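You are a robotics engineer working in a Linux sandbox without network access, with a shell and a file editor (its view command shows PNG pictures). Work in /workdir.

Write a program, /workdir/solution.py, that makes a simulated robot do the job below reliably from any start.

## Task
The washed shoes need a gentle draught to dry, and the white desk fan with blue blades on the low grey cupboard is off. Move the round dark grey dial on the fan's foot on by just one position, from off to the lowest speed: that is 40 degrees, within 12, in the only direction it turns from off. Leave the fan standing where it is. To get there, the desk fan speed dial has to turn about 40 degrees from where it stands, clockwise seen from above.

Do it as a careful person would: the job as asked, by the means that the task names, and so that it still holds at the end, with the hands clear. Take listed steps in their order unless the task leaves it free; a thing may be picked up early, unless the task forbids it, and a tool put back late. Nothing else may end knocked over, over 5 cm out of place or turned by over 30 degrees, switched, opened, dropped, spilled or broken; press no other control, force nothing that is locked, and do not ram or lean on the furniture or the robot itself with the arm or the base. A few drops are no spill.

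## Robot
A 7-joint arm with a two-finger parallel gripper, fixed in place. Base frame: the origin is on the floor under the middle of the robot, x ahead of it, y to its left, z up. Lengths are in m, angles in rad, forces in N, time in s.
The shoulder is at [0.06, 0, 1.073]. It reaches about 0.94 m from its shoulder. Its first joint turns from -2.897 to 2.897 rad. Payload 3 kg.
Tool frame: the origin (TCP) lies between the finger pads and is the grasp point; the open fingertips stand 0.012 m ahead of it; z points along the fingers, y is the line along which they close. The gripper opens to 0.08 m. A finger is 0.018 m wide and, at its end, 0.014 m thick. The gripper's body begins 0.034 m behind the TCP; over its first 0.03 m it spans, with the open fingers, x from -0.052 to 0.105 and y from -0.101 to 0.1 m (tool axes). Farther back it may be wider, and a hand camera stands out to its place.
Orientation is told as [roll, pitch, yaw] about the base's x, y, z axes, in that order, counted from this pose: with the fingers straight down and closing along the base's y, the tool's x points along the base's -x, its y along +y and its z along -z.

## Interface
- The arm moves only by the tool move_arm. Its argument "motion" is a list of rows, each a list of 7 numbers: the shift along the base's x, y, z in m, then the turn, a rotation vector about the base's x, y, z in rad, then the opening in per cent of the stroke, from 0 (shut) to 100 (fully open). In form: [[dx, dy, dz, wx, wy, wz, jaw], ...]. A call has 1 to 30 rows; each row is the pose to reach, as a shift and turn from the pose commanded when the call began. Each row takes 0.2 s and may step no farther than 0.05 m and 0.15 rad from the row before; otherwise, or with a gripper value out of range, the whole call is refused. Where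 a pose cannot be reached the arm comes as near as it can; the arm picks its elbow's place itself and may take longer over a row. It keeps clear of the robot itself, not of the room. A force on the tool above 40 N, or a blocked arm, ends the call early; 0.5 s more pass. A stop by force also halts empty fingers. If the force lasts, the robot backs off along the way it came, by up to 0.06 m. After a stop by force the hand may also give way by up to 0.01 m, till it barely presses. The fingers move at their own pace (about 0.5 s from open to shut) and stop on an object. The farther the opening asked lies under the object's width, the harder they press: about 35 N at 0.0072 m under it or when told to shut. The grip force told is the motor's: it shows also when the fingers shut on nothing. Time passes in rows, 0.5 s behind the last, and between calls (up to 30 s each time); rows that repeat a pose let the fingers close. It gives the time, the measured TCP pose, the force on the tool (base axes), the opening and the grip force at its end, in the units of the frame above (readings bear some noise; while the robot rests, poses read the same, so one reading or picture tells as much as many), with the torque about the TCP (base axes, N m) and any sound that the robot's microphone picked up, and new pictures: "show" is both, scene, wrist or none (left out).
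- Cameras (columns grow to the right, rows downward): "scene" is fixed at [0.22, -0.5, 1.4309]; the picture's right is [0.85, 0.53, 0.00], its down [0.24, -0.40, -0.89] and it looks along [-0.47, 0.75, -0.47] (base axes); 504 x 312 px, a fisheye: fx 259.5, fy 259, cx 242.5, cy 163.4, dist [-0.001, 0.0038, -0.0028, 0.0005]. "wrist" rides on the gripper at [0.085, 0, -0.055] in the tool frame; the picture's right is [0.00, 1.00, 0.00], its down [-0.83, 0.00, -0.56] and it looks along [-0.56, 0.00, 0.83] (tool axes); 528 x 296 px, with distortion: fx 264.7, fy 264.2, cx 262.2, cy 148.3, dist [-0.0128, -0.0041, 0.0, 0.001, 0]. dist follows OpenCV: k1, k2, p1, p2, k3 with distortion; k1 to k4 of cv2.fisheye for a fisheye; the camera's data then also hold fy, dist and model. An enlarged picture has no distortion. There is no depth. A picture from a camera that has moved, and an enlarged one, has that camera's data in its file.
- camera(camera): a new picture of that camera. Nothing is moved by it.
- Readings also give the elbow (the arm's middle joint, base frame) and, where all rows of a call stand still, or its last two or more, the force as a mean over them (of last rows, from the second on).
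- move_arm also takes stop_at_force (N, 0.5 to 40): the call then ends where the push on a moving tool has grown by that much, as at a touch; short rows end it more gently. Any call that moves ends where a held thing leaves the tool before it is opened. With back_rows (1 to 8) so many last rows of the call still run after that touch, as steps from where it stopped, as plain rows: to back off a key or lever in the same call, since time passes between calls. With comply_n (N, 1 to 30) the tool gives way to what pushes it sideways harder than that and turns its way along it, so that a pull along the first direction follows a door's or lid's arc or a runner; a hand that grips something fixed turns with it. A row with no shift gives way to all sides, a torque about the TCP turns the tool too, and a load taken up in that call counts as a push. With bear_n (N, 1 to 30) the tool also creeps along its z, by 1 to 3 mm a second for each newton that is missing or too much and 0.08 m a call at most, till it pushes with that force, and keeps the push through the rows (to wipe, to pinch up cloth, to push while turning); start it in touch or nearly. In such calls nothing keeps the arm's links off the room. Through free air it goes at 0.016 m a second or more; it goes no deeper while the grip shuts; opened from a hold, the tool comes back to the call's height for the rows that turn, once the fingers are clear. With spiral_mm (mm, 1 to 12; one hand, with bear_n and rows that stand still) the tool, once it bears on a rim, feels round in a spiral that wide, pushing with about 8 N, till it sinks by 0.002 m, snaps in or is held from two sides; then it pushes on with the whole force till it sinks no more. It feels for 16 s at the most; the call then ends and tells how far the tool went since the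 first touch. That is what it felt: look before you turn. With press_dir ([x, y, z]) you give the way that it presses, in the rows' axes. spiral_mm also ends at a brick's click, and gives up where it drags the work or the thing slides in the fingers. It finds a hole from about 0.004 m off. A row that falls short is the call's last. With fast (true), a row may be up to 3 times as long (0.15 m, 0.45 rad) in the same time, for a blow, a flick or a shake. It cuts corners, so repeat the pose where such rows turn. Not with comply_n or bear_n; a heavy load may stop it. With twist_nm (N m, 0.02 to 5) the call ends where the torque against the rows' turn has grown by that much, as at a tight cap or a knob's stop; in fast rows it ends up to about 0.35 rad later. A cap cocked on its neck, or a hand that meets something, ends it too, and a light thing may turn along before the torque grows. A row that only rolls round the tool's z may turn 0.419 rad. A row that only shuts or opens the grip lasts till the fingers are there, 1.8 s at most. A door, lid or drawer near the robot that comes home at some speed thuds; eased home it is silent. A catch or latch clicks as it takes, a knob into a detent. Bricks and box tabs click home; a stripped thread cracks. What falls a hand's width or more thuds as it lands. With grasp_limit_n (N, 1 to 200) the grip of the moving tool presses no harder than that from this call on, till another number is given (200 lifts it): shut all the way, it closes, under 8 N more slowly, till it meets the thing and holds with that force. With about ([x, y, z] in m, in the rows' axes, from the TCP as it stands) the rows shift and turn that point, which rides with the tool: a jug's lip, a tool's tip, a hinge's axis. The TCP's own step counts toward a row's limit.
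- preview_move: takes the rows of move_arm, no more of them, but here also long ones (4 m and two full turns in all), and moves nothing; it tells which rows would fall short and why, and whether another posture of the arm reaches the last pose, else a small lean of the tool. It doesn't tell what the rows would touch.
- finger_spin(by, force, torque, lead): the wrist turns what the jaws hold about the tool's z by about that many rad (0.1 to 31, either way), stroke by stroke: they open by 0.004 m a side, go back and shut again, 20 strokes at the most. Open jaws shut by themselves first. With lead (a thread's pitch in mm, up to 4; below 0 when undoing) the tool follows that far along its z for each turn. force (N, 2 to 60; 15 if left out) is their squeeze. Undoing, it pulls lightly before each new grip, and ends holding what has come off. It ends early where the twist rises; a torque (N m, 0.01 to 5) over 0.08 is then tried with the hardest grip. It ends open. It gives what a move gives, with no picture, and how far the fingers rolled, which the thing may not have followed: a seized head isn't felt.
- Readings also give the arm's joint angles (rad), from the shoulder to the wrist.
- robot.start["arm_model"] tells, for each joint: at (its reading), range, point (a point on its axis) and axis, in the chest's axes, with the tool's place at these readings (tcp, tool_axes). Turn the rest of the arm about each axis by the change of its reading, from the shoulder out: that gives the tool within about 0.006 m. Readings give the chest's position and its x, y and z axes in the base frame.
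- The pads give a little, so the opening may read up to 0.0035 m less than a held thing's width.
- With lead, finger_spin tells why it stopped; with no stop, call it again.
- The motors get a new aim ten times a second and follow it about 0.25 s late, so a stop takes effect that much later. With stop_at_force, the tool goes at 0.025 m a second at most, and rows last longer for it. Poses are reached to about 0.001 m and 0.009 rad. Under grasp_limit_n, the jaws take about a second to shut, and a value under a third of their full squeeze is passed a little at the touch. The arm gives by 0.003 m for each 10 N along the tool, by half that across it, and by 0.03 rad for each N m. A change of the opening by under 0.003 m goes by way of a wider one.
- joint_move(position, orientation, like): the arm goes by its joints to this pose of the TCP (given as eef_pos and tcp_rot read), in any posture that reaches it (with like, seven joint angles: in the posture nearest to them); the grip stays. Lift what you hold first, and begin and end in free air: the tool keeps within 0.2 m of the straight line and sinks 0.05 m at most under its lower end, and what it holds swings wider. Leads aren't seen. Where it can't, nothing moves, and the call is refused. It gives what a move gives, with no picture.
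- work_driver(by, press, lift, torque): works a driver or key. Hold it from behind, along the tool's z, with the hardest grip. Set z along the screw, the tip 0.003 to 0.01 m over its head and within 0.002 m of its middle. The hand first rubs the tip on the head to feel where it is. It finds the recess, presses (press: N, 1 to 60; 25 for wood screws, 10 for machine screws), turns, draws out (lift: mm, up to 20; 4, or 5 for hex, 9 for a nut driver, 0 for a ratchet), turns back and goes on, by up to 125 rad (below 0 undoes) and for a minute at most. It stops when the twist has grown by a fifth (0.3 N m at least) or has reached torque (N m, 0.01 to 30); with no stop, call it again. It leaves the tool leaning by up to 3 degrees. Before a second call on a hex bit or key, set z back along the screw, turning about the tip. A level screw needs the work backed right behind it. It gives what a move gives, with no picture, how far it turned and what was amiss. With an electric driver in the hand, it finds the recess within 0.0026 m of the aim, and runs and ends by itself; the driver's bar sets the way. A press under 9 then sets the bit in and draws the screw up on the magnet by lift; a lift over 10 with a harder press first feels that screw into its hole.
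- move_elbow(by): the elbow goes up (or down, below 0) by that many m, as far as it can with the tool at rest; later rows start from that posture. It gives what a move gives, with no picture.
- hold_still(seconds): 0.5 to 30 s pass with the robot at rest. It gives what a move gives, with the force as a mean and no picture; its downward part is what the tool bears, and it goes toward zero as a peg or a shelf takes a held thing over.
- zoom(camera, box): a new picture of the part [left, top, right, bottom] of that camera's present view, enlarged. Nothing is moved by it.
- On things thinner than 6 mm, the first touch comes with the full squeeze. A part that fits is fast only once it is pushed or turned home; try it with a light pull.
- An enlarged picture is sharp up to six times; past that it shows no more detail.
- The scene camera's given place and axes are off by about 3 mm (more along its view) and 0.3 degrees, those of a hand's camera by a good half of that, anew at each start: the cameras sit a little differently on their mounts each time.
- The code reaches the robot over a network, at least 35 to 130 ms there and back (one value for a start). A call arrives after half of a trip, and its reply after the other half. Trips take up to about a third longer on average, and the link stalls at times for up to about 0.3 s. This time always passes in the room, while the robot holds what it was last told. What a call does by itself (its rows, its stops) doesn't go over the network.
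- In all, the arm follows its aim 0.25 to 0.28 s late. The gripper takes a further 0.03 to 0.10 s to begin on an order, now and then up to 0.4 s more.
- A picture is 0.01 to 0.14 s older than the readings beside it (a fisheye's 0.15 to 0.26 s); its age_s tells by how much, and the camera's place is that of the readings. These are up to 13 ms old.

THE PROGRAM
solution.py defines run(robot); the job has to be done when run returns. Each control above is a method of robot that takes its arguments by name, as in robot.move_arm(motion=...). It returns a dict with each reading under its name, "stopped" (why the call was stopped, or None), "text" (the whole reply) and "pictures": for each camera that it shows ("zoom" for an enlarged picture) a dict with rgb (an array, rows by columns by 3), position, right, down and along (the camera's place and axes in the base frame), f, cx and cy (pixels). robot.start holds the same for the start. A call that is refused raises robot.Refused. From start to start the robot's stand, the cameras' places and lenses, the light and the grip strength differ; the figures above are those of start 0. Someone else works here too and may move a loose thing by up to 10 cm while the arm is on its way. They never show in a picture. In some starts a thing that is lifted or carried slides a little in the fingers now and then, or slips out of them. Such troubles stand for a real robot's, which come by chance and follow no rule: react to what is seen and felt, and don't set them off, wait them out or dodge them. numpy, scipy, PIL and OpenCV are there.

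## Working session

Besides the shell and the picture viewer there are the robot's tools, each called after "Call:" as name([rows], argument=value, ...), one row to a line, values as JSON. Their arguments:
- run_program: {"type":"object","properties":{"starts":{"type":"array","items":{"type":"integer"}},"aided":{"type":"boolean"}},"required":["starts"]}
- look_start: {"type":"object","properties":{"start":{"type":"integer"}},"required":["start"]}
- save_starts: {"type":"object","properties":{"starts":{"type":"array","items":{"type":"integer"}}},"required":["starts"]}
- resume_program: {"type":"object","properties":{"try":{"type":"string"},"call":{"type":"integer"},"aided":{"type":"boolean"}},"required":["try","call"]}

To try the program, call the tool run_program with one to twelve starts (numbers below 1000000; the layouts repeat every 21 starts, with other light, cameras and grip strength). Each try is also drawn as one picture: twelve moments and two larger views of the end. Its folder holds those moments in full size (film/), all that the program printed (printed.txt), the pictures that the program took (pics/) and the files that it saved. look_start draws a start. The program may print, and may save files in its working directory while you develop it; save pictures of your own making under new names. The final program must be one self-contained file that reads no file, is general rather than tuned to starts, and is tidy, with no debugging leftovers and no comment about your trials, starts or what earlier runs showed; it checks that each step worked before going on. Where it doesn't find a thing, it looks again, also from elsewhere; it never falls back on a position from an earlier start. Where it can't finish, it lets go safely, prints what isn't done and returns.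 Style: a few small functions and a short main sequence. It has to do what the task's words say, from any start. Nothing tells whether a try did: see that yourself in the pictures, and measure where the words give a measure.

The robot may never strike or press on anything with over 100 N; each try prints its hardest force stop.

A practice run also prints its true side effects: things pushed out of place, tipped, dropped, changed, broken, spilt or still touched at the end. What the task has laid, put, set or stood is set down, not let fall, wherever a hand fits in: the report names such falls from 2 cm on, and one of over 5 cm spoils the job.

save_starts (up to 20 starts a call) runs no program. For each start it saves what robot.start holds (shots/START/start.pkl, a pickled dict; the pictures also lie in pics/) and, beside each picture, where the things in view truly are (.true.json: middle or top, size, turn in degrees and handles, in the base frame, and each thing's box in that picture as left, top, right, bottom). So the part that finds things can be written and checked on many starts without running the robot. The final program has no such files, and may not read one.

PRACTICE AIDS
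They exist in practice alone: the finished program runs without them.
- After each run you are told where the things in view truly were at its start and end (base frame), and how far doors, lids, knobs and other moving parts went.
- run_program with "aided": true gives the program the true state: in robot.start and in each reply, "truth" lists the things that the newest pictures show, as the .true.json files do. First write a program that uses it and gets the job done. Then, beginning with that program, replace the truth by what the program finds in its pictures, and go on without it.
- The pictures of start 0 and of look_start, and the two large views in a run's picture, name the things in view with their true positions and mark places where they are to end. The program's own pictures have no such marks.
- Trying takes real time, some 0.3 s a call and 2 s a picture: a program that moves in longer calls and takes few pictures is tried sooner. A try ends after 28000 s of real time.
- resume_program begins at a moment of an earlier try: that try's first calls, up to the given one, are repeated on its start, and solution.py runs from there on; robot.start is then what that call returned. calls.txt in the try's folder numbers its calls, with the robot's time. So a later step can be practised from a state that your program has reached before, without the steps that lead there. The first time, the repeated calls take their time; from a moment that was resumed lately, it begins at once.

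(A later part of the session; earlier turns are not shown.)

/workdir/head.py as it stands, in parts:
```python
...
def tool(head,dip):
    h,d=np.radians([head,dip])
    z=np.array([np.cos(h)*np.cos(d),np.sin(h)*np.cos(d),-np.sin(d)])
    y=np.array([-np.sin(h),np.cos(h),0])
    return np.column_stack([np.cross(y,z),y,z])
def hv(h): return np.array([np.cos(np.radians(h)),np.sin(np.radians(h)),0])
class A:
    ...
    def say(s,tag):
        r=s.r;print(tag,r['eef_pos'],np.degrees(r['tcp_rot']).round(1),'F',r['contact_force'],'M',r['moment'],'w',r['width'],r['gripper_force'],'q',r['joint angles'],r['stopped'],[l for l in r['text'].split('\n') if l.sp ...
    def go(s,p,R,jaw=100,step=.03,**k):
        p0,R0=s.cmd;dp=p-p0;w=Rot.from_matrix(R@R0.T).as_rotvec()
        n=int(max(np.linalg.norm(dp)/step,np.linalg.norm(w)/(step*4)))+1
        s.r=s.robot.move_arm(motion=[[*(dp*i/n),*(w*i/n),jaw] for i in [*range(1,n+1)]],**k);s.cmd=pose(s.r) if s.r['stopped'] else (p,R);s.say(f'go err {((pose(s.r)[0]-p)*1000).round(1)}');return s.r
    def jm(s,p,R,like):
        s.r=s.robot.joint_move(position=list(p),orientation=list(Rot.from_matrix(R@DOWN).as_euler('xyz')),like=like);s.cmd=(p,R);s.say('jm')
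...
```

```bash
cd /workdir; for s in 1 4 10 2; do grep -v '^  ' runs/007_start$s/printed.txt | head -6 | grep -o "q \[.*" | cut -c1-170; echo; done; python3 -c "
import pickle,cv2,numpy as np
rows=[]
for s in (0,1,3,5,8,10):
    d=pickle.load(open(f'runs/007_start{s}/data.pkl','rb'))
    if s==0: print([(x['tag'],x['zoom']['rgb'].shape,x['zoom']['f']) for x in d])
    rows.append(np.hstack([cv2.resize(x['zoom']['rgb'][::-1,::-1,::-1],(190,190),interpolation=cv2.INTER_AREA) if x['zoom'] else np.zeros((190,190,3),np.uint8) for x in d]))
cv2.imwrite('v.png',np.vstack(rows))
I=[x['wrist']['rgb'][::-1,::-1,::-1] for s in (0,1,3,5,8,10) for x in pickle.load(open(f'runs/007_start{s}/data.pkl','rb'))[:2]]
cv2.imwrite('v2.png',cv2.resize(np.vstack([np.hstack(I[i:i+4]) for i in (0,4,8)]),None,fx=.85,fy=.85,interpolation=cv2.INTER_AREA))
"
```

```text
q [-0.141, -0.635, -0.003, 2.34, -0.002, 1.227, 0.0] None []
q [0.138, -0.644, 0.18, 2.334, 0.134, 1.234, -0.117] None []
q [-0.141, -0.166, 0.443, 2.391, 0.332, 0.73, -0.885] None []
q [-0.159, 0.262, 0.407, 1.925, 0.211, 0.92, -1.466] None []
q [-0.086, 0.065, 0.473, 2.382, 0.515, 0.452, -1.136] None []
q [-0.421, 0.754, 0.99, 2.039, 1.618, -0.012, -2.489] None []

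q [1.517, -0.648, -0.162, 2.339, -0.124, 1.237, 0.099] None []
q [1.236, -0.686, -0.346, 2.334, -0.257, 1.26, 0.216] None []
q [-0.141, -0.164, 0.442, 2.391, 0.33, 0.73, -0.887] None []
q [-0.157, 0.258, 0.405, 1.922, 0.211, 0.925, -1.464] None []
q [-0.08, 0.066, 0.473, 2.389, 0.506, 0.438, -1.126] None []
q [-0.447, 0.784, 1.018, 2.037, 1.613, -0.03, -2.51] None ['the forearm leant on something, up to 10 N']

q [0.691, -0.635, -0.051, 2.339, -0.04, 1.229, 0.033] None []
q [0.415, -0.656, -0.237, 2.334, -0.171, 1.246, 0.152] None []
q [-0.143, -0.168, 0.445, 2.393, 0.332, 0.728, -0.888] None []
q [-0.159, 0.265, 0.405, 1.918, 0.211, 0.929, -1.466] None []
q [-0.086, 0.061, 0.473, 2.386, 0.518, 0.452, -1.138] None []
q [-0.386, 0.635, 0.932, 2.122, 1.403, 0.03, -2.196] stopped in row 5: the arm was blocked; the commanded pose is now the measured one ['the forearm leant on something, u

q [-0.314, -0.634, 0.012, 2.339, 0.012, 1.227, -0.01] None []
q [-0.028, -0.646, 0.197, 2.334, 0.141, 1.237, -0.12] None []
q [-1.281, 0.276, 1.662, 2.248, -0.211, 0.724, -0.456] None []
q [-0.67, 0.716, 1.147, 1.716, -0.443, 1.028, -1.021] None []
q [-0.796, 0.466, 1.192, 2.241, -0.374, 0.457, -0.471] None []
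q [-0.454, 0.949, 0.852, 2.068, -0.545, -0.134, -0.552] None []

[('survey', (296, 528, 3), 1565.3), ('survey', (296, 528, 3), 1544.6), ('side', (296, 528, 3), 1221.6), ('front', (296, 528, 3), 1071.7), ('near', (296, 528, 3), 929.9), ('low', (296, 528, 3), 756.7), ('open', (296, 528, 3), 719.4), ('near2', (296, 528, 3), 918.8), ('front2', (296, 528, 3), 1071.7), ('side2', (296, 528, 3), 1202.7)]
```

View /workdir/v.png

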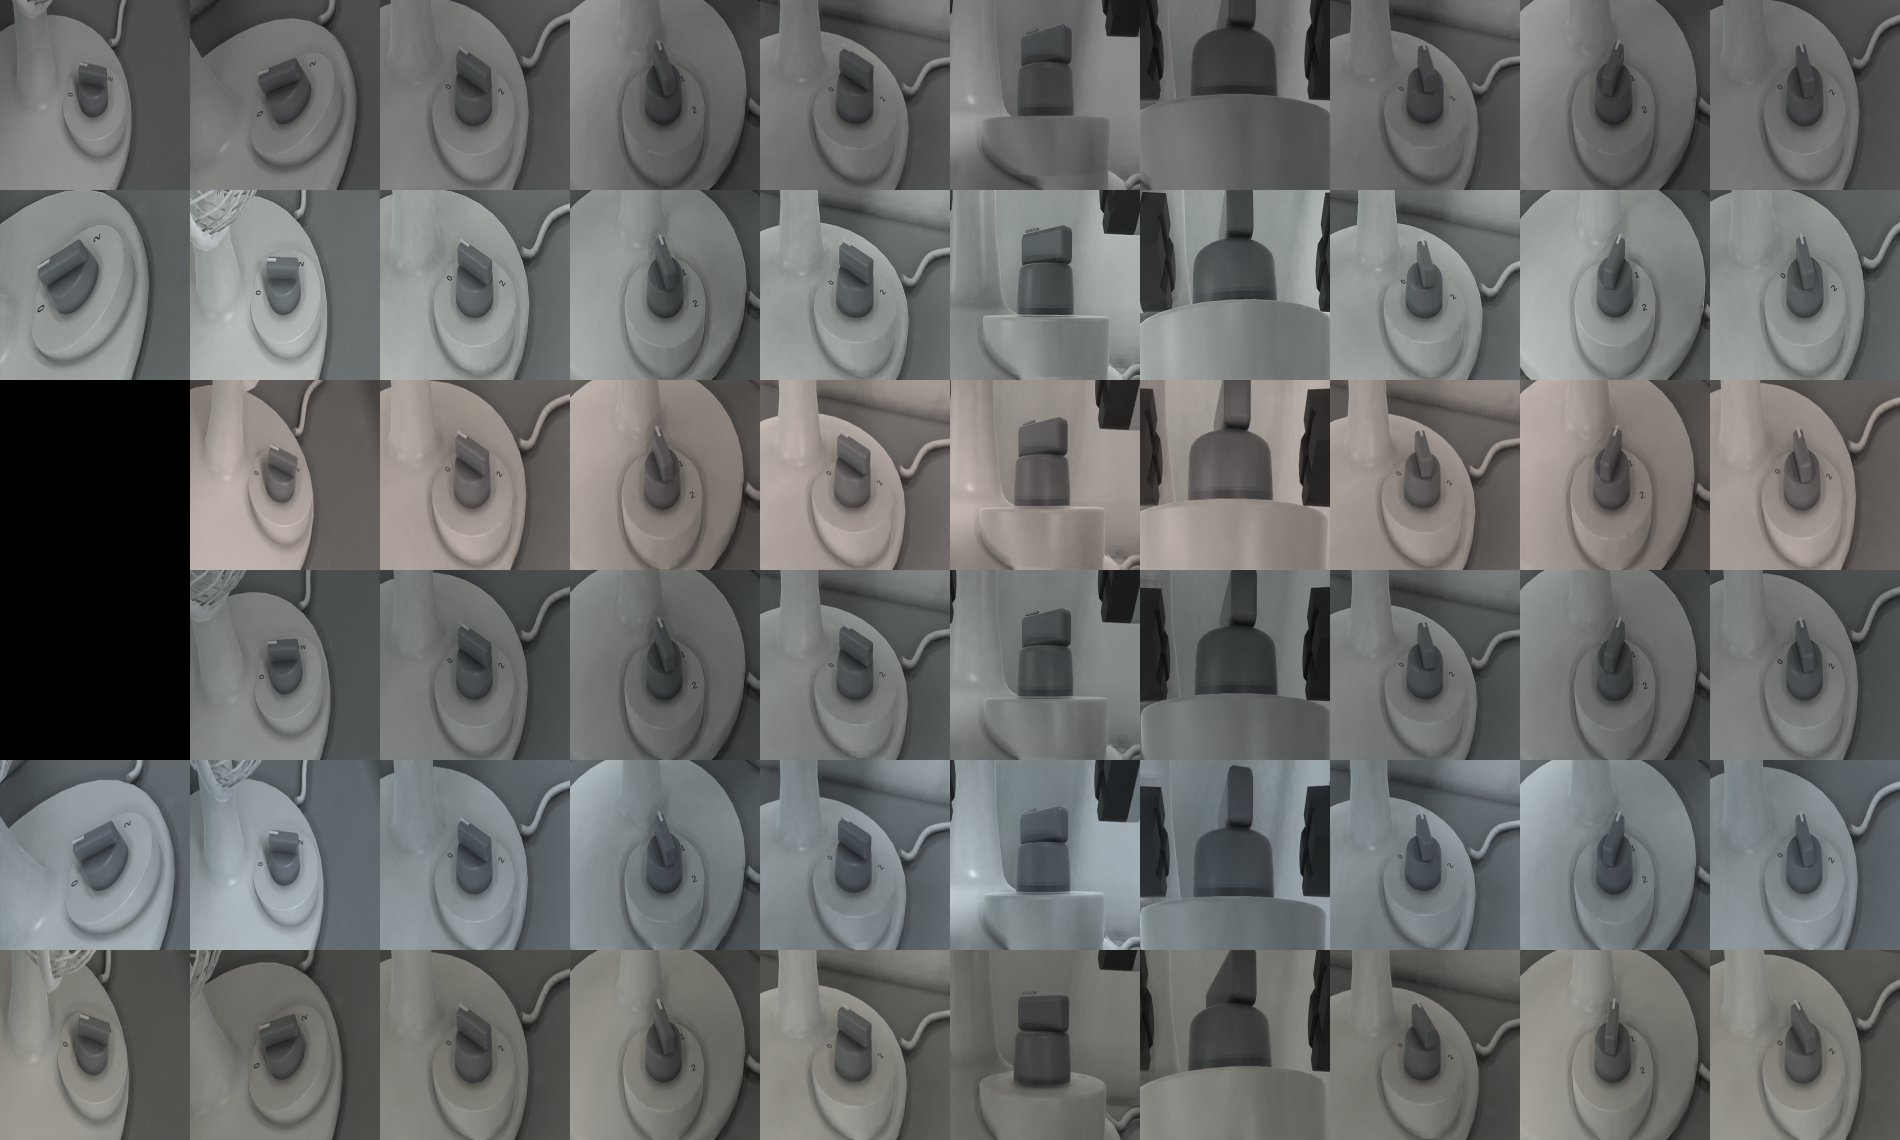

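View /workdir/v2.png

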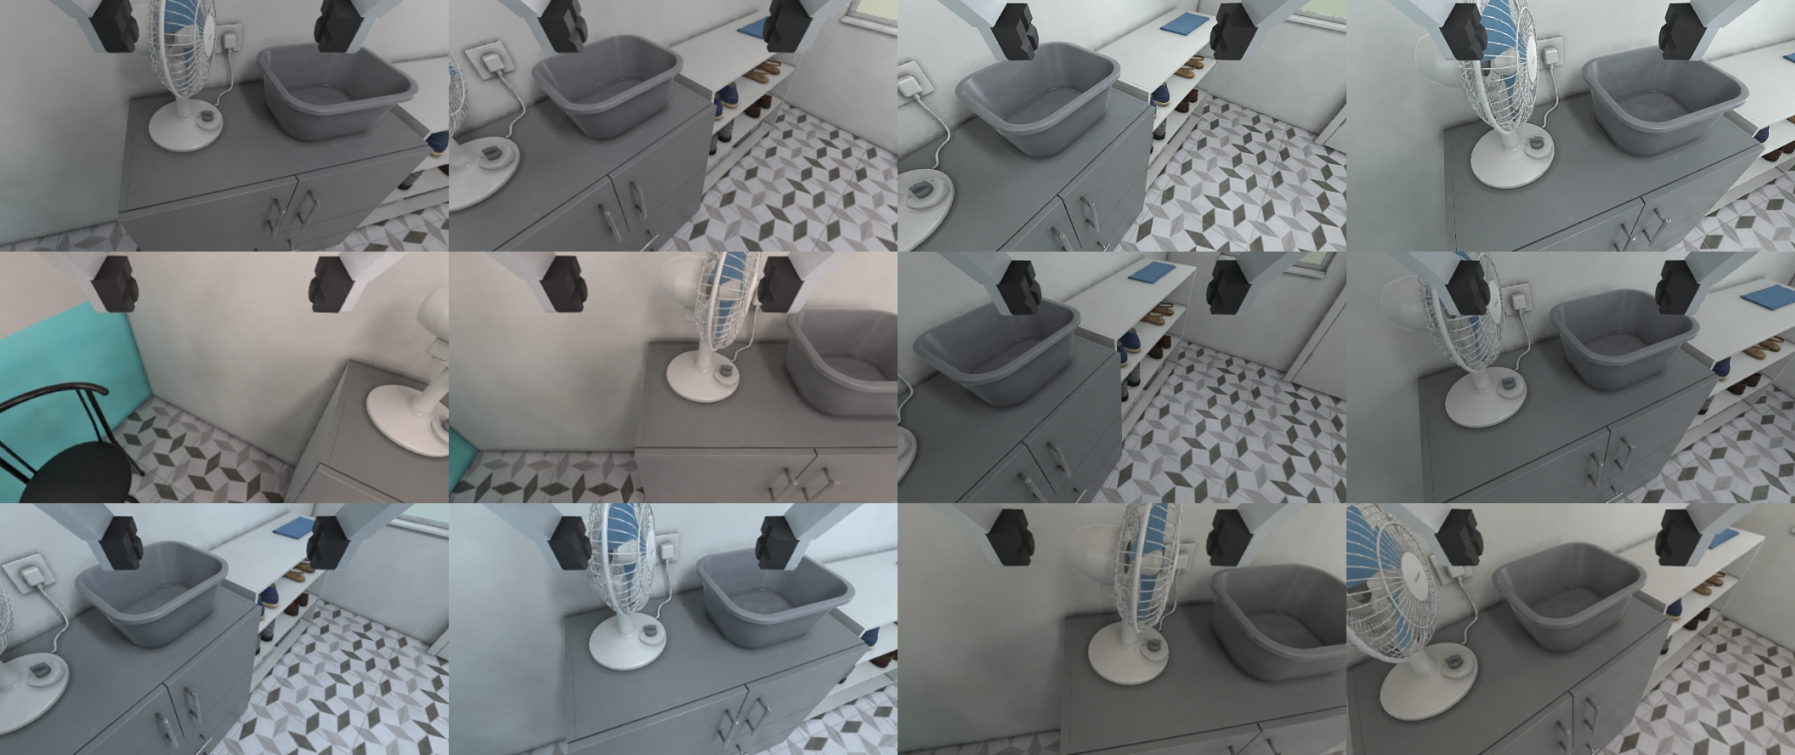

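```bash
cd /workdir; cat > vis.py <<'E'
import cv2, numpy as np
from scipy.optimize import least_squares
UP=np.array([0,0,1.])
def level(a):
    a=np.radians(a);return np.stack([np.cos(a),np.sin(a),0*a],-1)
NORMALS=level(np.arange(360.))[:,:2]
def project(pic,points):
    v=points-pic['position'];d=v@pic['along']
    return np.stack([pic['cx']+pic['f']*(v@pic['right'])/d,pic['cy']+pic['f']*(v@pic['down'])/d],-1)
def scale(pic,p): return pic['f']/((p-pic['position'])@pic['along'])
def dark_spots(pic,lo,hi,blur):
    grey=cv2.GaussianBlur(np.log(pic['rgb'].mean(2)+5),(0,0),blur)
    slope=np.hypot(*np.gradient(grey));spots=[]
    for cut in np.arange(grey.min(),grey.max(),.02):
        for c in cv2.findContours((grey<cut).astype(np.uint8),cv2.RETR_LIST,cv2.CHAIN_APPROX_NONE)[0]:
            area=-cv2.contourArea(c,True);c=c[:,0]
            if lo**2<area<hi**2 and c.min()>0 and (c.max(0)+1<grey.shape[::-1]).all() and area>.75*cv2.contourArea(cv2.convexHull(c)):
                spots.append((np.log(slope[c[:,1],c[:,0]]+1e-4).mean(),c,area**.5))
    out=[]
    for _,c,size in sorted(spots,key=lambda s:-s[0]):
        if all(np.linalg.norm(c.mean(0)-o.mean(0))>size/2 for o,_ in out): out.append((c,size))
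    return out
SH=np.array([.016,.0150,.0135,.015,.0045,.025,.002])
def parts(dial,sh=SH):
    r0,r1,h,L,W,H,c=sh
    ring=level(np.arange(0.,360,10))
    drum=np.vstack([r0*ring,r1*ring+(h-.002)*UP,(r1-.0015)*ring+h*UP])
    axes=np.array([level(dial[3]),level(dial[3]+90),UP])
    bar=np.array([[i*l,j*w,z] for i in(-1,1) for j in(-1,1) for l,w,z in((L,W-c,h+.001),(L-c,W,h+.001),(L,W-c,H-c),(L-c,W,H-c),(L-c,W-c,H))])@axes
    return dial[:3]+drum,dial[:3]+bar
def gaps(dial,views,sh=SH):
    out=[]
    for pic,pts in views:
        s=pts@NORMALS.T
        g=[(s-(project(pic,p)@NORMALS.T).max(0)).max(1) for p in parts(dial,sh)]
        out.append(1000*(np.min(g,0)+.5)/scale(pic,dial[:3]))
    return np.concatenate(out)
def fit(place,views,sh=SH,angles=range(0,180,30)):
    fs=[least_squares(gaps,[*place,a],args=(views,sh),loss='cauchy',f_scale=.4,x_scale=[1e-3]*3+[4],diff_step=None,max_nfev=30) for a in angles]
    b=min(fs,key=lambda f:f.cost);return b.x,np.abs(b.fun).mean()
E
cat > t1.py <<'E'
from vis import *
import pickle,glob,time
np.set_printoptions(precision=1,suppress=True,linewidth=200)
rows=[];sets=[]
for s in (0,1,2,3,4,5,8,10,12,17):
    d=pickle.load(open(f'runs/007_start{s}/data.pkl','rb'));row=[];V={}
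    for x in d[1:]:
        if x['tag'] in('low','open'):continue
        z=x['zoom'];D=np.array(x['truth']['pivot'])
        if z is None: row.append(np.zeros((180,180,3),np.uint8));continue
        k=scale(z,D);sp=dark_spots(z,.02*k,.045*k,1.0)
        im=np.clip(z['rgb'][...,::-1]*(150/z['rgb'].mean()),0,255).astype(np.uint8).copy()
        if sp:
            c=sp[0][0];im[c[:,1],c[:,0]]=(0,0,255);V[x['tag']]=(z,c[::4].astype(float))
        u,v=project(z,D+.012*UP);row.append(cv2.getRectSubPix(im,(180,180),(u,v))[::-1,::-1])
    rows.append(np.vstack(row))
    for tags,x,a in((['survey'],d[1],110),(['side','front'],d[2],110),(['side','front','near'],d[2],110),(['side2','front2','near2'],d[-1],110-d[-1]['truth']['now'])):
        vs=[V[t] for t in tags if t in V];D=np.array(x['truth']['pivot'])
        if not vs: print(s,tags,'none');continue
        t=time.time();f,e=fit(D+.003,vs);print(s,len(vs),(f[:3]-D)*1000,round((f[3]-a+90)%180-90,1),round(e,2),end=' | ')
        if len(vs)==3 and (a==110 or s not in(1,4,10)): sets.append((D,a,vs))
    print(round(time.time()-t,1))
pickle.dump(sets,open('sets.pkl','wb'))
cv2.imwrite('v.png',np.hstack(rows))
E
python3 t1.py
cat head.py - > solution.py <<'E'
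def run(robot):
    a=A(robot);Z=np.array([0,0,1.])
    D=np.array([t for t in robot.start['truth'] if 'dial' in t['name']][0]['pivot'])
    S=np.array([.06,0,1.073])
    a.say=lambda tag:print(tag,a.r['joint angles'],a.r['elbow'][2],a.r['stopped'],'leant' in a.r['text'])
    a.go(S+.4*hv(40)+.15*Z,tool(40,76))
    a.jm(D-.2*hv(55)+.2*Z,tool(55,76),[-.8,.4,1.3,2.1,-.35,.75,-.35])
    a.go(D-.16*hv(90)+.18*Z,tool(90,74))
    for i in range(6):
        if a.r['joint angles'][4]<-.4: break
        a.r=robot.move_elbow(by=-.03);a.say('elbow')
    print(a.r['text'][:130],a.r['text'][-200:])
    a.go(D-.15*hv(52)+.13*Z,tool(62,68),70)
    a.go(D-.06*hv(52)+.03*Z,tool(62,42),70)
E
```

```text
0 1 [-5.3 -5.6  9.9] 6.0 0.37 | 0 2 [0.3 0.1 4.4] 3.0 0.9 | 0 3 [ 0.2 -0.2  5.6] 3.9 1.01 | 0 3 [ 0.3 -0.4  6. ] -0.5 1.14 | 0.3
1 1 [-5.3 -4.6 10.9] 14.6 1.0 | 1 2 [2.3 1.1 1.1] 4.2 0.89 | 1 3 [1.7 0.3 2.2] 5.9 1.01 | 1 3 [1.3 0.4 2. ] -6.1 1.11 | 0.3
2 1 [-4.  -4.7  7.8] 9.2 0.57 | 2 2 [1.2 1.1 0.7] 3.4 0.75 | 2 3 [0.9 1.  1.3] 3.1 0.83 | 2 3 [0.7 0.8 1.2] -0.1 0.83 | 0.3
3 1 [-9.9 -2.6 11.1] 10.2 0.96 | 3 2 [-0.9  1.   1.7] 2.8 1.82 | 3 3 [-1.2  0.4  2.6] 4.5 1.59 | 3 3 [-0.9  0.9  1.8] 0.3 1.05 | 0.3
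4 1 [-293.9  -94.3  297.6] 86.8 0.93 | 4 2 [2.7 1.  0.4] 4.2 1.86 | 4 3 [2.4 0.9 0.6] 4.9 1.6 | 4 3 [ 2.  -0.2  0.6] -4.4 1.63 | 0.4
5 1 [-2.1 -4.6  6.6] 9.9 0.6 | 5 2 [1.2 0.2 1. ] 3.4 0.92 | 5 3 [ 0.9 -0.   1.6] 4.9 0.95 | 5 3 [ 0.6 -0.7  1.9] 0.2 0.85 | 0.3
8 1 [-6.  -3.5  7.3] 8.0 1.03 | 8 2 [ 0.5  1.1 -1. ] 2.2 0.7 | 8 3 [ 0.4  1.1 -0.7] 3.6 0.79 | 8 3 [ 0.1  0.2 -0.4] -0.1 0.81 | 0.3
10 1 [-311.8 -299.9  421. ] 32.2 0.23 | 10 2 [ 1.1  1.6 -1.1] 5.2 1.03 | 10 3 [-0.3 -0.2  1. ] 3.8 1.07 | 10 3 [-0.5  0.5 -0.3] -1.1 1.2 | 0.3
12 1 [-7.  -6.  10.3] 10.1 0.64 | 12 2 [ 1.7  0.6 -1. ] 4.5 1.45 | 12 3 [ 1.6  0.6 -1.1] 7.5 1.34 | 12 3 [ 1.5  0.1 -1. ] 1.0 1.01 | 0.3
17 1 [-406.5 -163.5  385. ] -87.2 0.48 | 17 2 [-1.   1.2 -1.2] 5.1 0.91 | 17 3 [-1.4  0.5  0.2] 3.5 0.99 | 17 3 [-1.8  0.3 -0.2] 0.2 0.93 | 0.3
```

View /workdir/v.png

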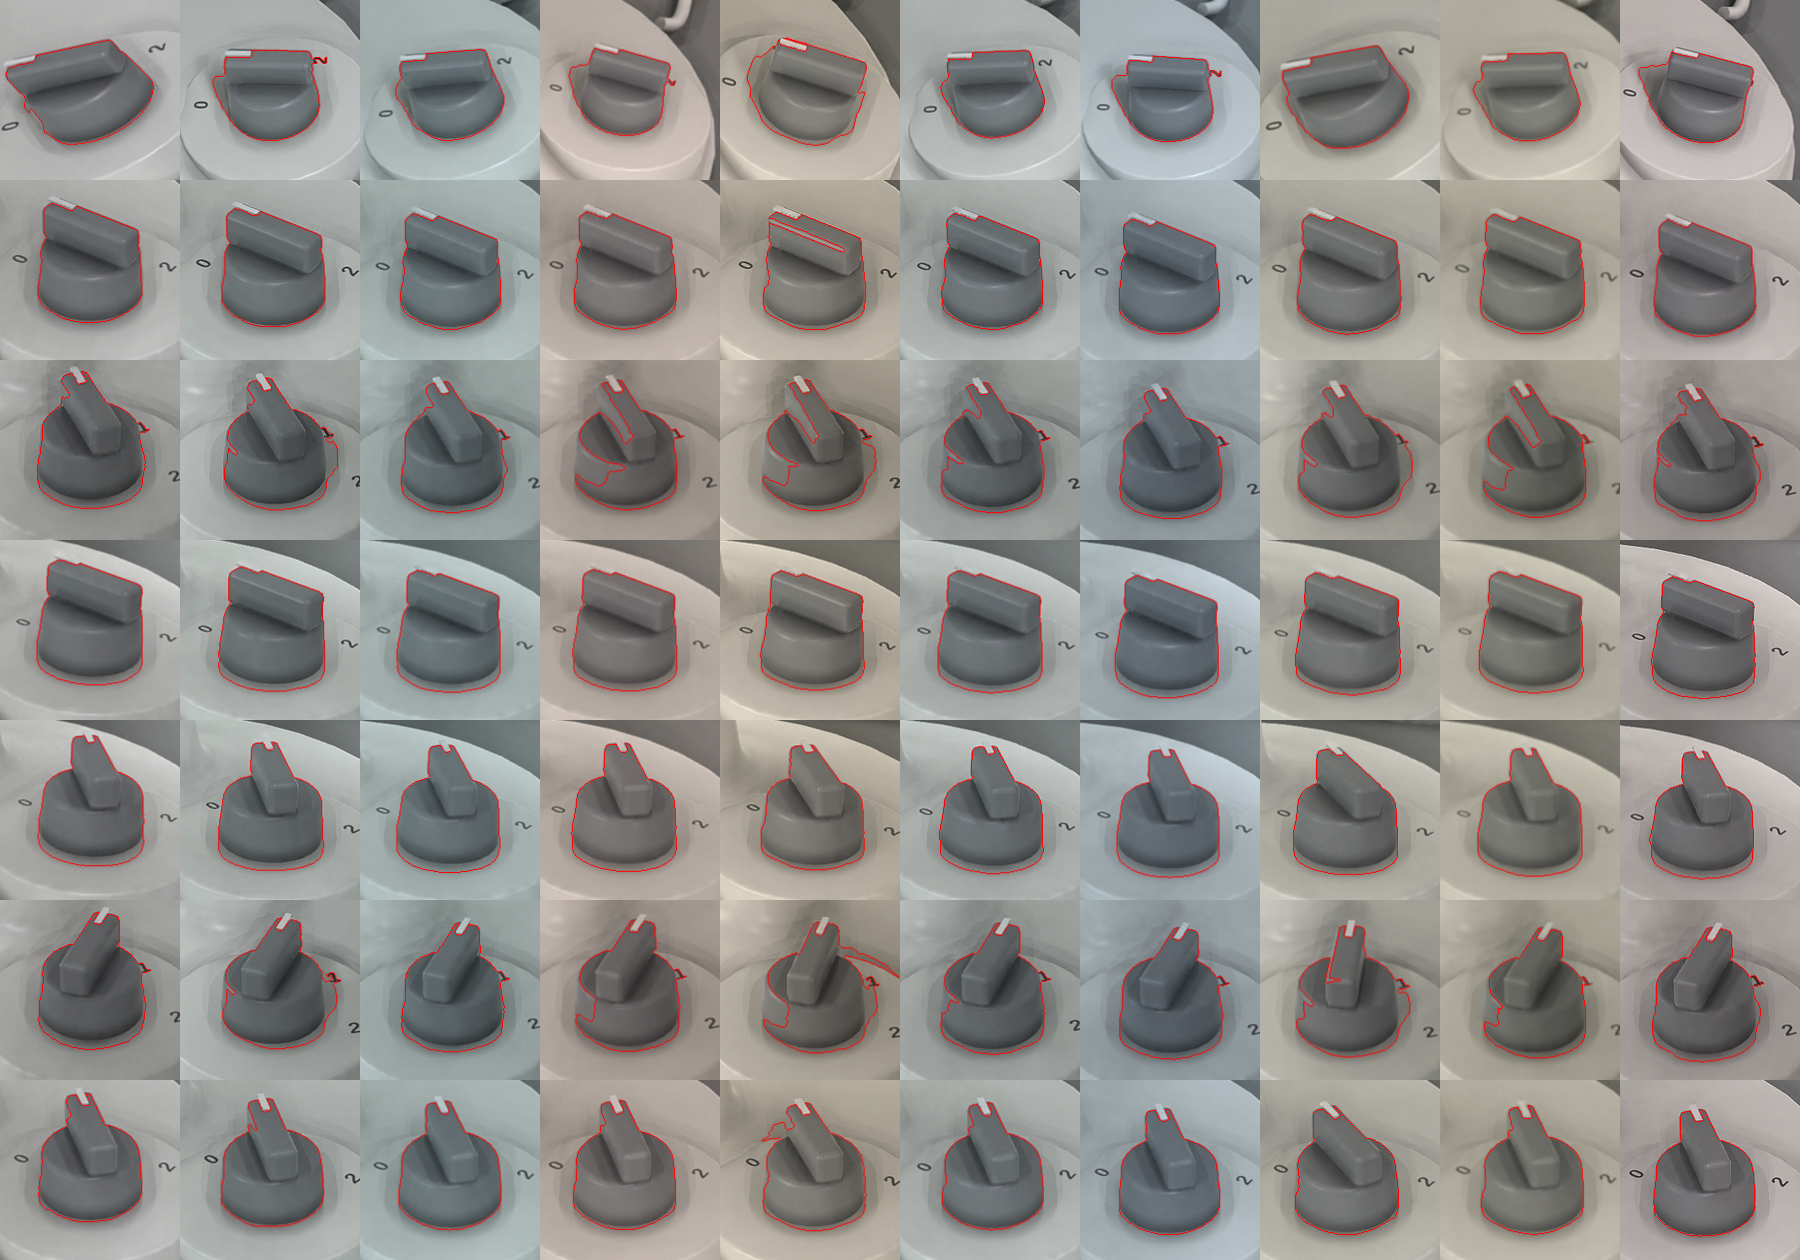

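Call:
run_program(starts=[1], aided=true)

```text
start 1: the program ran to its end; ended at 13 s after 7 calls; force stops 0; side effects: none; picture: runs/008_start1/film.png
truly, at the start (base frame, m): desk fan speed dial middle [0.657, 0.333, 0.847], turned to 0.0 degrees (shut 0.0, open 120.0)
truly, at the end (base frame, m): desk fan speed dial middle [0.657, 0.333, 0.847], turned to 0.0 degrees (shut 0.0, open 120.0); desk fan middle [0.633, 0.399, 0.999], turned 20.0 degrees; desk fan cord middle [0.828, 0.377, 0.843]; left supply cupboard door middle [0.487, 0.201, 0.64], turned to 0.0 degrees (shut 0.0, open 108.0); washing up bowl middle [0.897, 0.09, 0.875], turned -45.0 degrees
truly, parts that move: desk fan speed dial turns from 0 (shut) to 120 (open) degrees: 0 at the start, 0 to 0 on the way, 0 at the end; desk fan vanes turns from 0 (shut) to 180 (open) degrees: -0 at the start, -0 to -0 on the way, -0 at the end; left supply cupboard door turns from 0 (shut) to 108 (open) degrees: 0 at the start, 0 to 0 on the way, 0 at the end
go err [-0.4  1.  -0.5] [0.302, -0.689, 0.297, 2.358, 0.234, 1.216, -0.195] 1.3671 None False
jm [-0.147, -0.166, 0.447, 2.389, 0.333, 0.733, -0.883] 1.3967 None False
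go err [-0.3  0.5  0. ] [-0.164, 0.264, 0.412, 1.923, 0.209, 0.923, -1.463] 1.3601 None False
elbow [-0.81, 0.517, 1.152, 1.923, -0.253, 0.925, -1.152] 1.3315 None False
elbow [-0.908, 0.681, 1.306, 1.909, -0.473, 0.981, -1.014] 1.3032 None False
time: 9.5
eef_pos: [0.6566, 0.1736, 1.0155]
tcp_rot: [0.0, -0.278, 1.569]
contact_force: [0.6, -0.3, 0.0]
moment: [0.03, -0.01, -0 ngles: [-0.908, 0.681, 1.306, 1.909, -0.473, 0.981, -1.014]
elbow: [0.2548, -0.1214, 1.3032]
chest position: [-0.0, -0.0, 1.0731]
chest axes: [[1.0, -0.0001, 0.0], [0.0001, 1.0, 0.0], [0.0, 0.0, 1.0]]
go err [ 0.2 -1.7 -0.6] [-1.087, 0.431, 1.415, 2.396, -0.375, 0.421, -0.503] 1.3558 None False
go err [ 0.   0.5 -0.2] [-0.567, 0.881, 0.883, 2.238, -0.527, -0.192, -0.597] 1.2356 None False
```

```bash
cd /workdir; cat > vis2.py <<'E'
from vis import *
from scipy.ndimage import map_coordinates
from scipy.spatial.transform import Rotation as Rot
SH=np.array([.016,.0150,.0135,.015,.0045,.025,.0015])
def shape(sh):
    r0,r1,h,L,W,H,c=sh
    ring=level(np.arange(0.,360,10))
    drum=np.vstack([r0*ring,r1*ring+(h-.002)*UP,(r1-.0015)*ring+h*UP])
    bar=np.array([[i*l,j*w,z] for i in(-1,1) for j in(-1,1) for l,w,z in((L,W-c,h+.001),(L-c,W,h+.001),(L,W-c,H-c),(L-c,W,H-c),(L-c,W-c,H))])
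    return drum,bar
def placed(dial,pts): return dial[:3]+pts@np.array([level(dial[3]),level(dial[3]+90),UP])
def outline(pic,dial,PARTS):
    flat=[project(pic,placed(dial,p)).astype(np.float32) for p in PARTS]
    hulls=[cv2.convexHull(f,returnPoints=False)[:,0] for f in flat]
    P,N=[],[]
    for i in(0,1):
        ring=np.r_[hulls[i],hulls[i][0]];side=np.diff(flat[i][ring],axis=0);length=np.linalg.norm(side,axis=1)
        run=np.r_[0,np.cumsum(length)]
        for s in np.arange(0,run[-1],.001*scale(pic,dial[:3])):
            k=np.searchsorted(run,s,'right')-1;t=(s-run[k])/length[k]
            if cv2.pointPolygonTest(flat[1-i][hulls[1-i]],(flat[i][ring[k]]+t*side[k]).tolist(),False)<0:
                P.append((1-t)*PARTS[i][ring[k]]+t*PARTS[i][ring[k+1]]);N.append([side[k,1]/length[k],-side[k,0]/length[k]])
    return np.array(P),np.array(N)
def snap(pic,grey,dial,PARTS,reaches=(.004,.003,.002,.0015,.0015)):
    for reach in reaches:
        P,N=outline(pic,dial,PARTS);k=scale(pic,dial[:3]);at=project(pic,placed(dial,P))
        steps=np.linspace(-reach*k,reach*k,41)
        probe=at[:,None]+steps[:,None]*N[:,None]
        g=grey
        rise=sum(map_coordinates(g[1-a],[probe[...,1],probe[...,0]],order=1)*N[:,a,None] for a in(0,1))
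        edge=at+steps[rise.argmax(1),None]*N
        f=least_squares(lambda d:((project(pic,placed(d,P))-edge)*N).sum(1)/k*1000,dial,loss='cauchy',f_scale=reach*150,x_scale=[1e-3]*3+[4],max_nfev=10)
        dial=f.x
    return dial,np.mean((abs(f.fun)<.4)&(rise.max(1)>.01)),f.fun
def grad(pic): return np.gradient(cv2.GaussianBlur(np.log(pic['rgb'].mean(2)+5),(0,0),1.))
def guess(pic,c,size):
    u,v=(c.max(0)+c.min(0))/2
    return pic['position']+(pic['along']+(u-pic['cx'])/pic['f']*pic['right']+(v-pic['cy'])/pic['f']*pic['down'])*pic['f']*.0325/size-.01*UP
def fit1(pic,sh=SH):
    sp=dark_spots(pic,50,170,1.)
    if not sp:return None
    g=grad(pic);p=guess(pic,*sp[0])
    return max((snap(pic,g,np.r_[p,a],shape(sh)) for a in range(0,180,30)),key=lambda r:r[1])
E
cat > t2.py <<'E'
from vis2 import *
import pickle
from scipy.optimize import minimize
np.set_printoptions(precision=2,suppress=True,linewidth=200)
V=[]
for s in (0,2,3,5,8,12,17):
    for x in pickle.load(open(f'runs/007_start{s}/data.pkl','rb'))[2:]:
        if x['tag']=='open':continue
        r=fit1(x['zoom']);V.append([s,x['tag'],x['zoom'],grad(x['zoom']),r[0],np.r_[x['truth']['pivot'],110-x['truth']['now']]])
sh=SH.copy()
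for it in range(6):
    A=[];b=[]
    for v in V:
        s,tag,pic,g,d,T=v;d,sc,res=snap(pic,g,d,shape(sh),(.0015,.001));v[4]=d
        P,N=outline(pic,d,shape(sh));k=scale(pic,d[:3]);at=project(pic,placed(d,P));steps=np.linspace(-.001*k,.001*k,41)
        probe=at[:,None]+steps[:,None]*N[:,None]
        rise=sum(map_coordinates(g[1-a],[probe[...,1],probe[...,0]],order=1)*N[:,a,None] for a in(0,1));edge=at+steps[rise.argmax(1),None]*N
        def F(x):
            S=edge@NORMALS.T
            return np.min([(S-(project(pic,placed(x[7:],p))@NORMALS.T).max(0)).max(1) for p in shape(x[:7])],0)/k*1000
        x=np.r_[sh,d];r=F(x);st=np.r_[[2e-4]*10,1];J=np.array([(F(x+st*e)-F(x-st*e))/(2*st@e) for e in np.eye(11)]).T
        w=1/np.sqrt(1+(r/.15)**2);J=J*w[:,None];r=r*w
        ray=(d[:3]-pic['position']);ray/=np.linalg.norm(ray)
        J=np.vstack([J,np.r_[np.zeros(7),ray*30,0],np.r_[np.zeros(10),.3]]);r=np.r_[r,30*ray@(d-T)[:3],.3*((d[3]-T[3]+90)%180-90)]
        Q=np.eye(len(r))-J[:,7:]@np.linalg.pinv(J[:,7:]);A.append(Q@J[:,:7]);b.append(Q@r)
    sh=sh-np.linalg.lstsq(np.vstack(A),np.concatenate(b),rcond=None)[0];print(sh*1000)
last=None
for s,tag,pic,g,d,T in V:
    d,sc,_=fit1(pic,sh);e=(d-T)[:3]*1000
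    if s!=last:print('\n',s,end='');last=s
    print(f" {tag} {e@pic['right']:.1f} {e@pic['down']:.1f} {e@pic['along']:.1f} a{(d[3]-T[3]+90)%180-90:.1f} s{sc:.2f}",end=' |')
E
time python3 t2.py
```

```text
[15.92 15.01 13.64 14.87  4.52 24.97  1.03]
[15.93 14.97 13.96 14.84  4.57 25.03  0.85]
[15.93 14.95 14.22 14.79  4.61 25.06  0.74]
[15.98 14.95 14.47 14.75  4.58 25.08  0.56]
[15.98 14.91 14.69 14.67  4.47 25.04  0.34]
[15.94 14.84 14.77 14.53  4.35 24.92  0.16]

 0 side -0.1 3.8 -4.5 a-2.0 s0.93 | front 0.1 4.4 -5.4 a-1.2 s0.85 | near 0.0 4.1 -5.5 a-2.2 s0.93 | low -0.3 5.2 -2.5 a-1.2 s0.85 | near2 -0.3 3.9 -6.4 a-1.1 s0.92 | front2 -0.3 4.2 -5.8 a1.5 s0.86 | side2 -0.1 3.8 -6.7 a-0.6 s0.90 |
 2 side -0.2 2.1 3.5 a-1.8 s0.92 | front -0.6 2.3 2.6 a2.1 s0.86 | near -0.4 2.3 2.7 a-2.5 s0.93 | low -6.2 14.3 40.1 a2.8 s0.31 | near2 -0.0 2.2 1.9 a-1.4 s0.92 | front2 -0.7 2.2 1.9 a1.4 s0.85 | side2 0.0 2.0 -0.8 a-2.2 s0.87 |
 3 side 1.5 2.1 -1.3 a-2.2 s0.92 | front 1.4 2.5 -2.3 a3.0 s0.87 | near 1.4 2.0 -2.1 a-2.0 s0.92 | low 1.5 2.0 -1.9 a-3.3 s0.85 | near2 1.8 2.0 -3.5 a-1.2 s0.92 | front2 1.0 2.5 -3.1 a0.9 s0.85 | side2 1.7 2.0 -3.4 a-0.6 s0.90 |
 5 side -0.7 1.9 0.8 a-2.1 s0.93 | front -0.5 2.0 -0.3 a4.2 s0.86 | near -0.4 1.8 0.1 a-2.0 s0.92 | low -0.4 2.0 0.2 a-3.3 s0.83 | near2 -0.7 1.5 -0.5 a-0.7 s0.90 | front2 -0.6 1.6 0.3 a1.8 s0.84 | side2 -0.7 1.7 -1.4 a-0.7 s0.87 |
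 8 side 0.2 0.4 3.1 a-2.0 s0.95 | front -0.2 0.4 2.1 a3.2 s0.85 | near 0.2 0.5 3.2 a-1.7 s0.93 | low 0.0 0.8 3.8 a-3.0 s0.85 | near2 -0.0 0.8 1.7 a-0.9 s0.90 | front2 -0.2 0.4 2.3 a1.5 s0.84 | side2 0.2 0.2 1.4 a-0.6 s0.90 |
 12 side -0.7 1.0 -0.8 a-1.8 s0.92 | front -1.1 0.8 -2.2 a3.7 s0.83 | near -0.5 1.4 -1.9 a-2.1 s0.93 | low -1.0 1.1 -2.0 a-3.3 s0.85 | near2 -0.1 0.6 -2.1 a-1.0 s0.91 | front2 -1.3 0.3 -1.8 a1.6 s0.82 | side2 -0.7 0.4 -2.8 a-0.7 s0.89 |
 17 side 1.5 -0.4 -0.3 a-1.8 s0.96 | front 1.6 0.1 -0.7 a2.6 s0.85 | near 1.5 -0.1 -0.9 a-1.8 s0.92 | low 1.6 -0.1 0.2 a-3.0 s0.79 | near2 2.1 -0.1 -1.5 a-1.0 s0.92 | front2 1.8 0.1 -0.3 a0.9 s0.86 | side2 1.6 -0.6 -2.8 a-0.9 s0.87 |
real	0m20.067s
user	0m20.696s
sys	0m0.951s
```

```bash
cd /workdir; cat > t3.py <<'E'
from vis2 import *
import pickle
np.set_printoptions(precision=1,suppress=True,linewidth=200)
sh=np.array([15.93,14.97,14,14.85,4.55,25,.9])/1000
I=[]
for s in (0,3,5,8,12,17):
    d=pickle.load(open(f'runs/007_start{s}/data.pkl','rb'));A=[];b=[];E=[]
    for x in d[2:6]:
        pic=x['zoom'];f=fit1(pic,sh)[0];T=np.array(x['truth']['pivot']);R=np.array([pic['right'],pic['down'],pic['along']])
        e=R@(f[:3]-T)*1000;W=np.diag([1/.4,1/.4,1/1.]);A.append(W@np.c_[R,np.eye(3)]);b.append(W@e);E.append(e)
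    A.append(np.c_[np.zeros((3,3)),np.eye(3)/2]);b.append(np.zeros(3))
    sol=np.linalg.lstsq(np.vstack(A),np.concatenate(b),rcond=None)[0]
    w=d[5]['wrist'];g=w['rgb'].mean(2);I.append(cv2.resize(w['rgb'][200:296,120:410,::-1],None,fx=3,fy=3,interpolation=cv2.INTER_CUBIC)[::-1,::-1])
    def edge(p,o):
        dd=np.abs(np.diff(p));i=dd.argmax();ww=dd[i-1:i+2];return o+i+.5+(ww[2]-ww[0])/(2*(2*ww[1]-ww[0]-ww[2]))
    print(s,'low err',E[3],'selfcal D err',sol[:3],'t',sol[3:],'tip v',[round(edge(g[200:235,u-3:u+4].mean(1),200),1) for u in(170,356)],w['cy'],w['cx'])
cv2.imwrite('v.png',np.vstack([np.hstack(I[:2]),np.hstack(I[2:4])]))
E
python3 t3.py
```

```text
Traceback (most recent call last):
  File "/workdir/t3.py", line 16, in <module>
    print(s,'low err',E[3],'selfcal D err',sol[:3],'t',sol[3:],'tip v',[round(edge(g[200:235,u-3:u+4].mean(1),200),1) for u in(170,356)],w['cy'],w['cx'])
                                                                              ~~~~^^^^^^^^^^^^^^^^^^^^^^^^^^^^^^^^
  File "/workdir/t3.py", line 15, in edge
    dd=np.abs(np.diff(p));i=dd.argmax();ww=dd[i-1:i+2];return o+i+.5+(ww[2]-ww[0])/(2*(2*ww[1]-ww[0]-ww[2]))
                                                                      ~~^^^
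IndexError: index 2 is out of bounds for axis 0 with size 2
```

View /workdir/v.png

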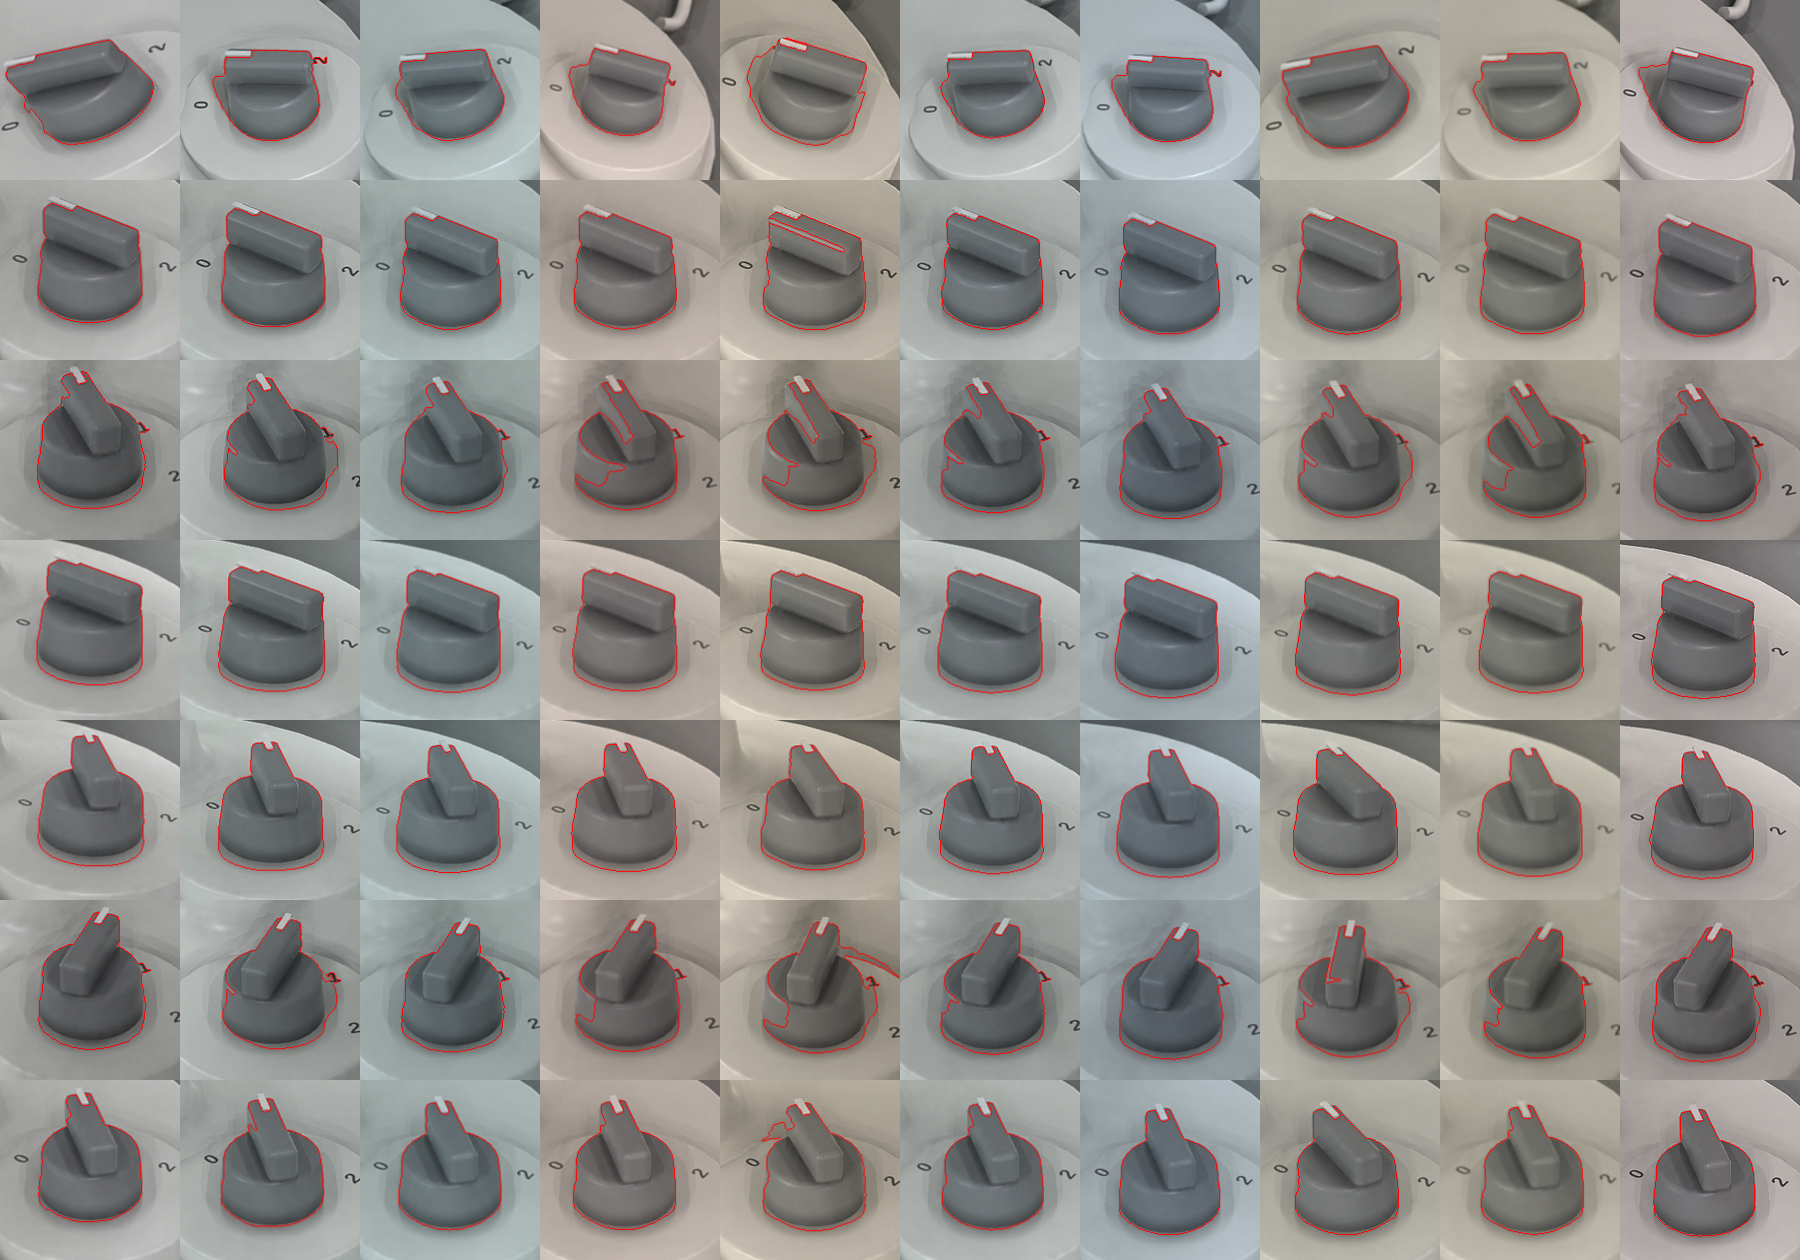

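```bash
cd /workdir; cat > t3.py <<'E'
from vis2 import *
import pickle
np.set_printoptions(precision=1,suppress=True,linewidth=200)
sh=np.array([15.93,14.97,14,14.85,4.55,25,.9])/1000
I=[]
for s in (0,2,3,5,8,12,17,1):
    d=pickle.load(open(f'runs/007_start{s}/data.pkl','rb'));A=[];b=[];E=[]
    for x in d[2:6]:
        pic=x['zoom'];f=fit1(pic,sh)[0] if x['tag']!='low' else snap(pic,grad(pic),f,shape(sh))[0]
        T=np.array(x['truth']['pivot']);R=np.array([pic['right'],pic['down'],pic['along']])
        e=R@(f[:3]-T)*1000;W=np.diag([1/.4,1/.4,1/1.]);A.append(W@np.c_[R,np.eye(3)]);b.append(W@e);E.append(e)
    A.append(np.c_[np.zeros((3,3)),np.eye(3)/2.5]);b.append(np.zeros(3))
    sol=np.linalg.lstsq(np.vstack(A),np.concatenate(b),rcond=None)[0]
    w=d[5]['wrist'];g=w['rgb'].mean(2);I.append(cv2.resize(w['rgb'][200:296,120:410,::-1],None,fx=2,fy=2,interpolation=cv2.INTER_CUBIC)[::-1,::-1])
    m=g<.5*np.median(g);m[:200]=0;m[:,215:310]=0
    o=[]
    for side in(m[:,:262],m[:,262:][:,::-1]):
        o+=[np.where(side.sum(1)>8)[0].min(),np.where(side.sum(0)>5)[0].max()]
    print(s,'low err',E[3],'selfcal D err',sol[:3],'t',sol[3:],'tipv',o[0],o[2],'mid',(o[1]+527-o[3])/2,'gap',527-o[3]-o[1])
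cv2.imwrite('v.png',np.vstack([np.hstack(I[:2]),np.hstack(I[2:4])]))
E
python3 t3.py
```

```text
0 low err [-0.3  5.2 -2.8] selfcal D err [-1.4  0.2  5.8] t [-1.4 -0.3 -2. ] tipv 235 235 mid 261.0 gap 148
2 low err [-0.6  2.2  2.7] selfcal D err [0.1 0.8 1.9] t [-0.6  0.3  1.8] tipv 223 223 mid 259.0 gap 138
3 low err [ 1.6  1.9 -2.3] selfcal D err [-0.6  0.8  1.4] t [ 0.7  0.8 -2.7] tipv 225 225 mid 264.5 gap 143
5 low err [-0.4  2.  -0.1] selfcal D err [-0.1  0.2  1.7] t [-0.6  0.4 -0.2] tipv 222 222 mid 261.0 gap 138
8 low err [0.1 0.7 3.4] selfcal D err [1.1 0.6 2.8] t [ 0.9 -2.2  2. ] tipv 218 218 mid 263.0 gap 138
12 low err [-1.   1.1 -2.3] selfcal D err [0.1 0.3 1.3] t [-0.8 -0.1 -1.9] tipv 224 224 mid 259.0 gap 144
17 low err [ 1.7 -0.1 -0.2] selfcal D err [-1.6  0.7  1.2] t [-0.  -1.2 -0.4] tipv 219 219 mid 264.0 gap 140
1 low err [-0.4  2.2 -3.4] selfcal D err [0.5 1.3 3. ] t [-0.9 -0.7 -4.6] tipv 225 225 mid 260.5 gap 143
```

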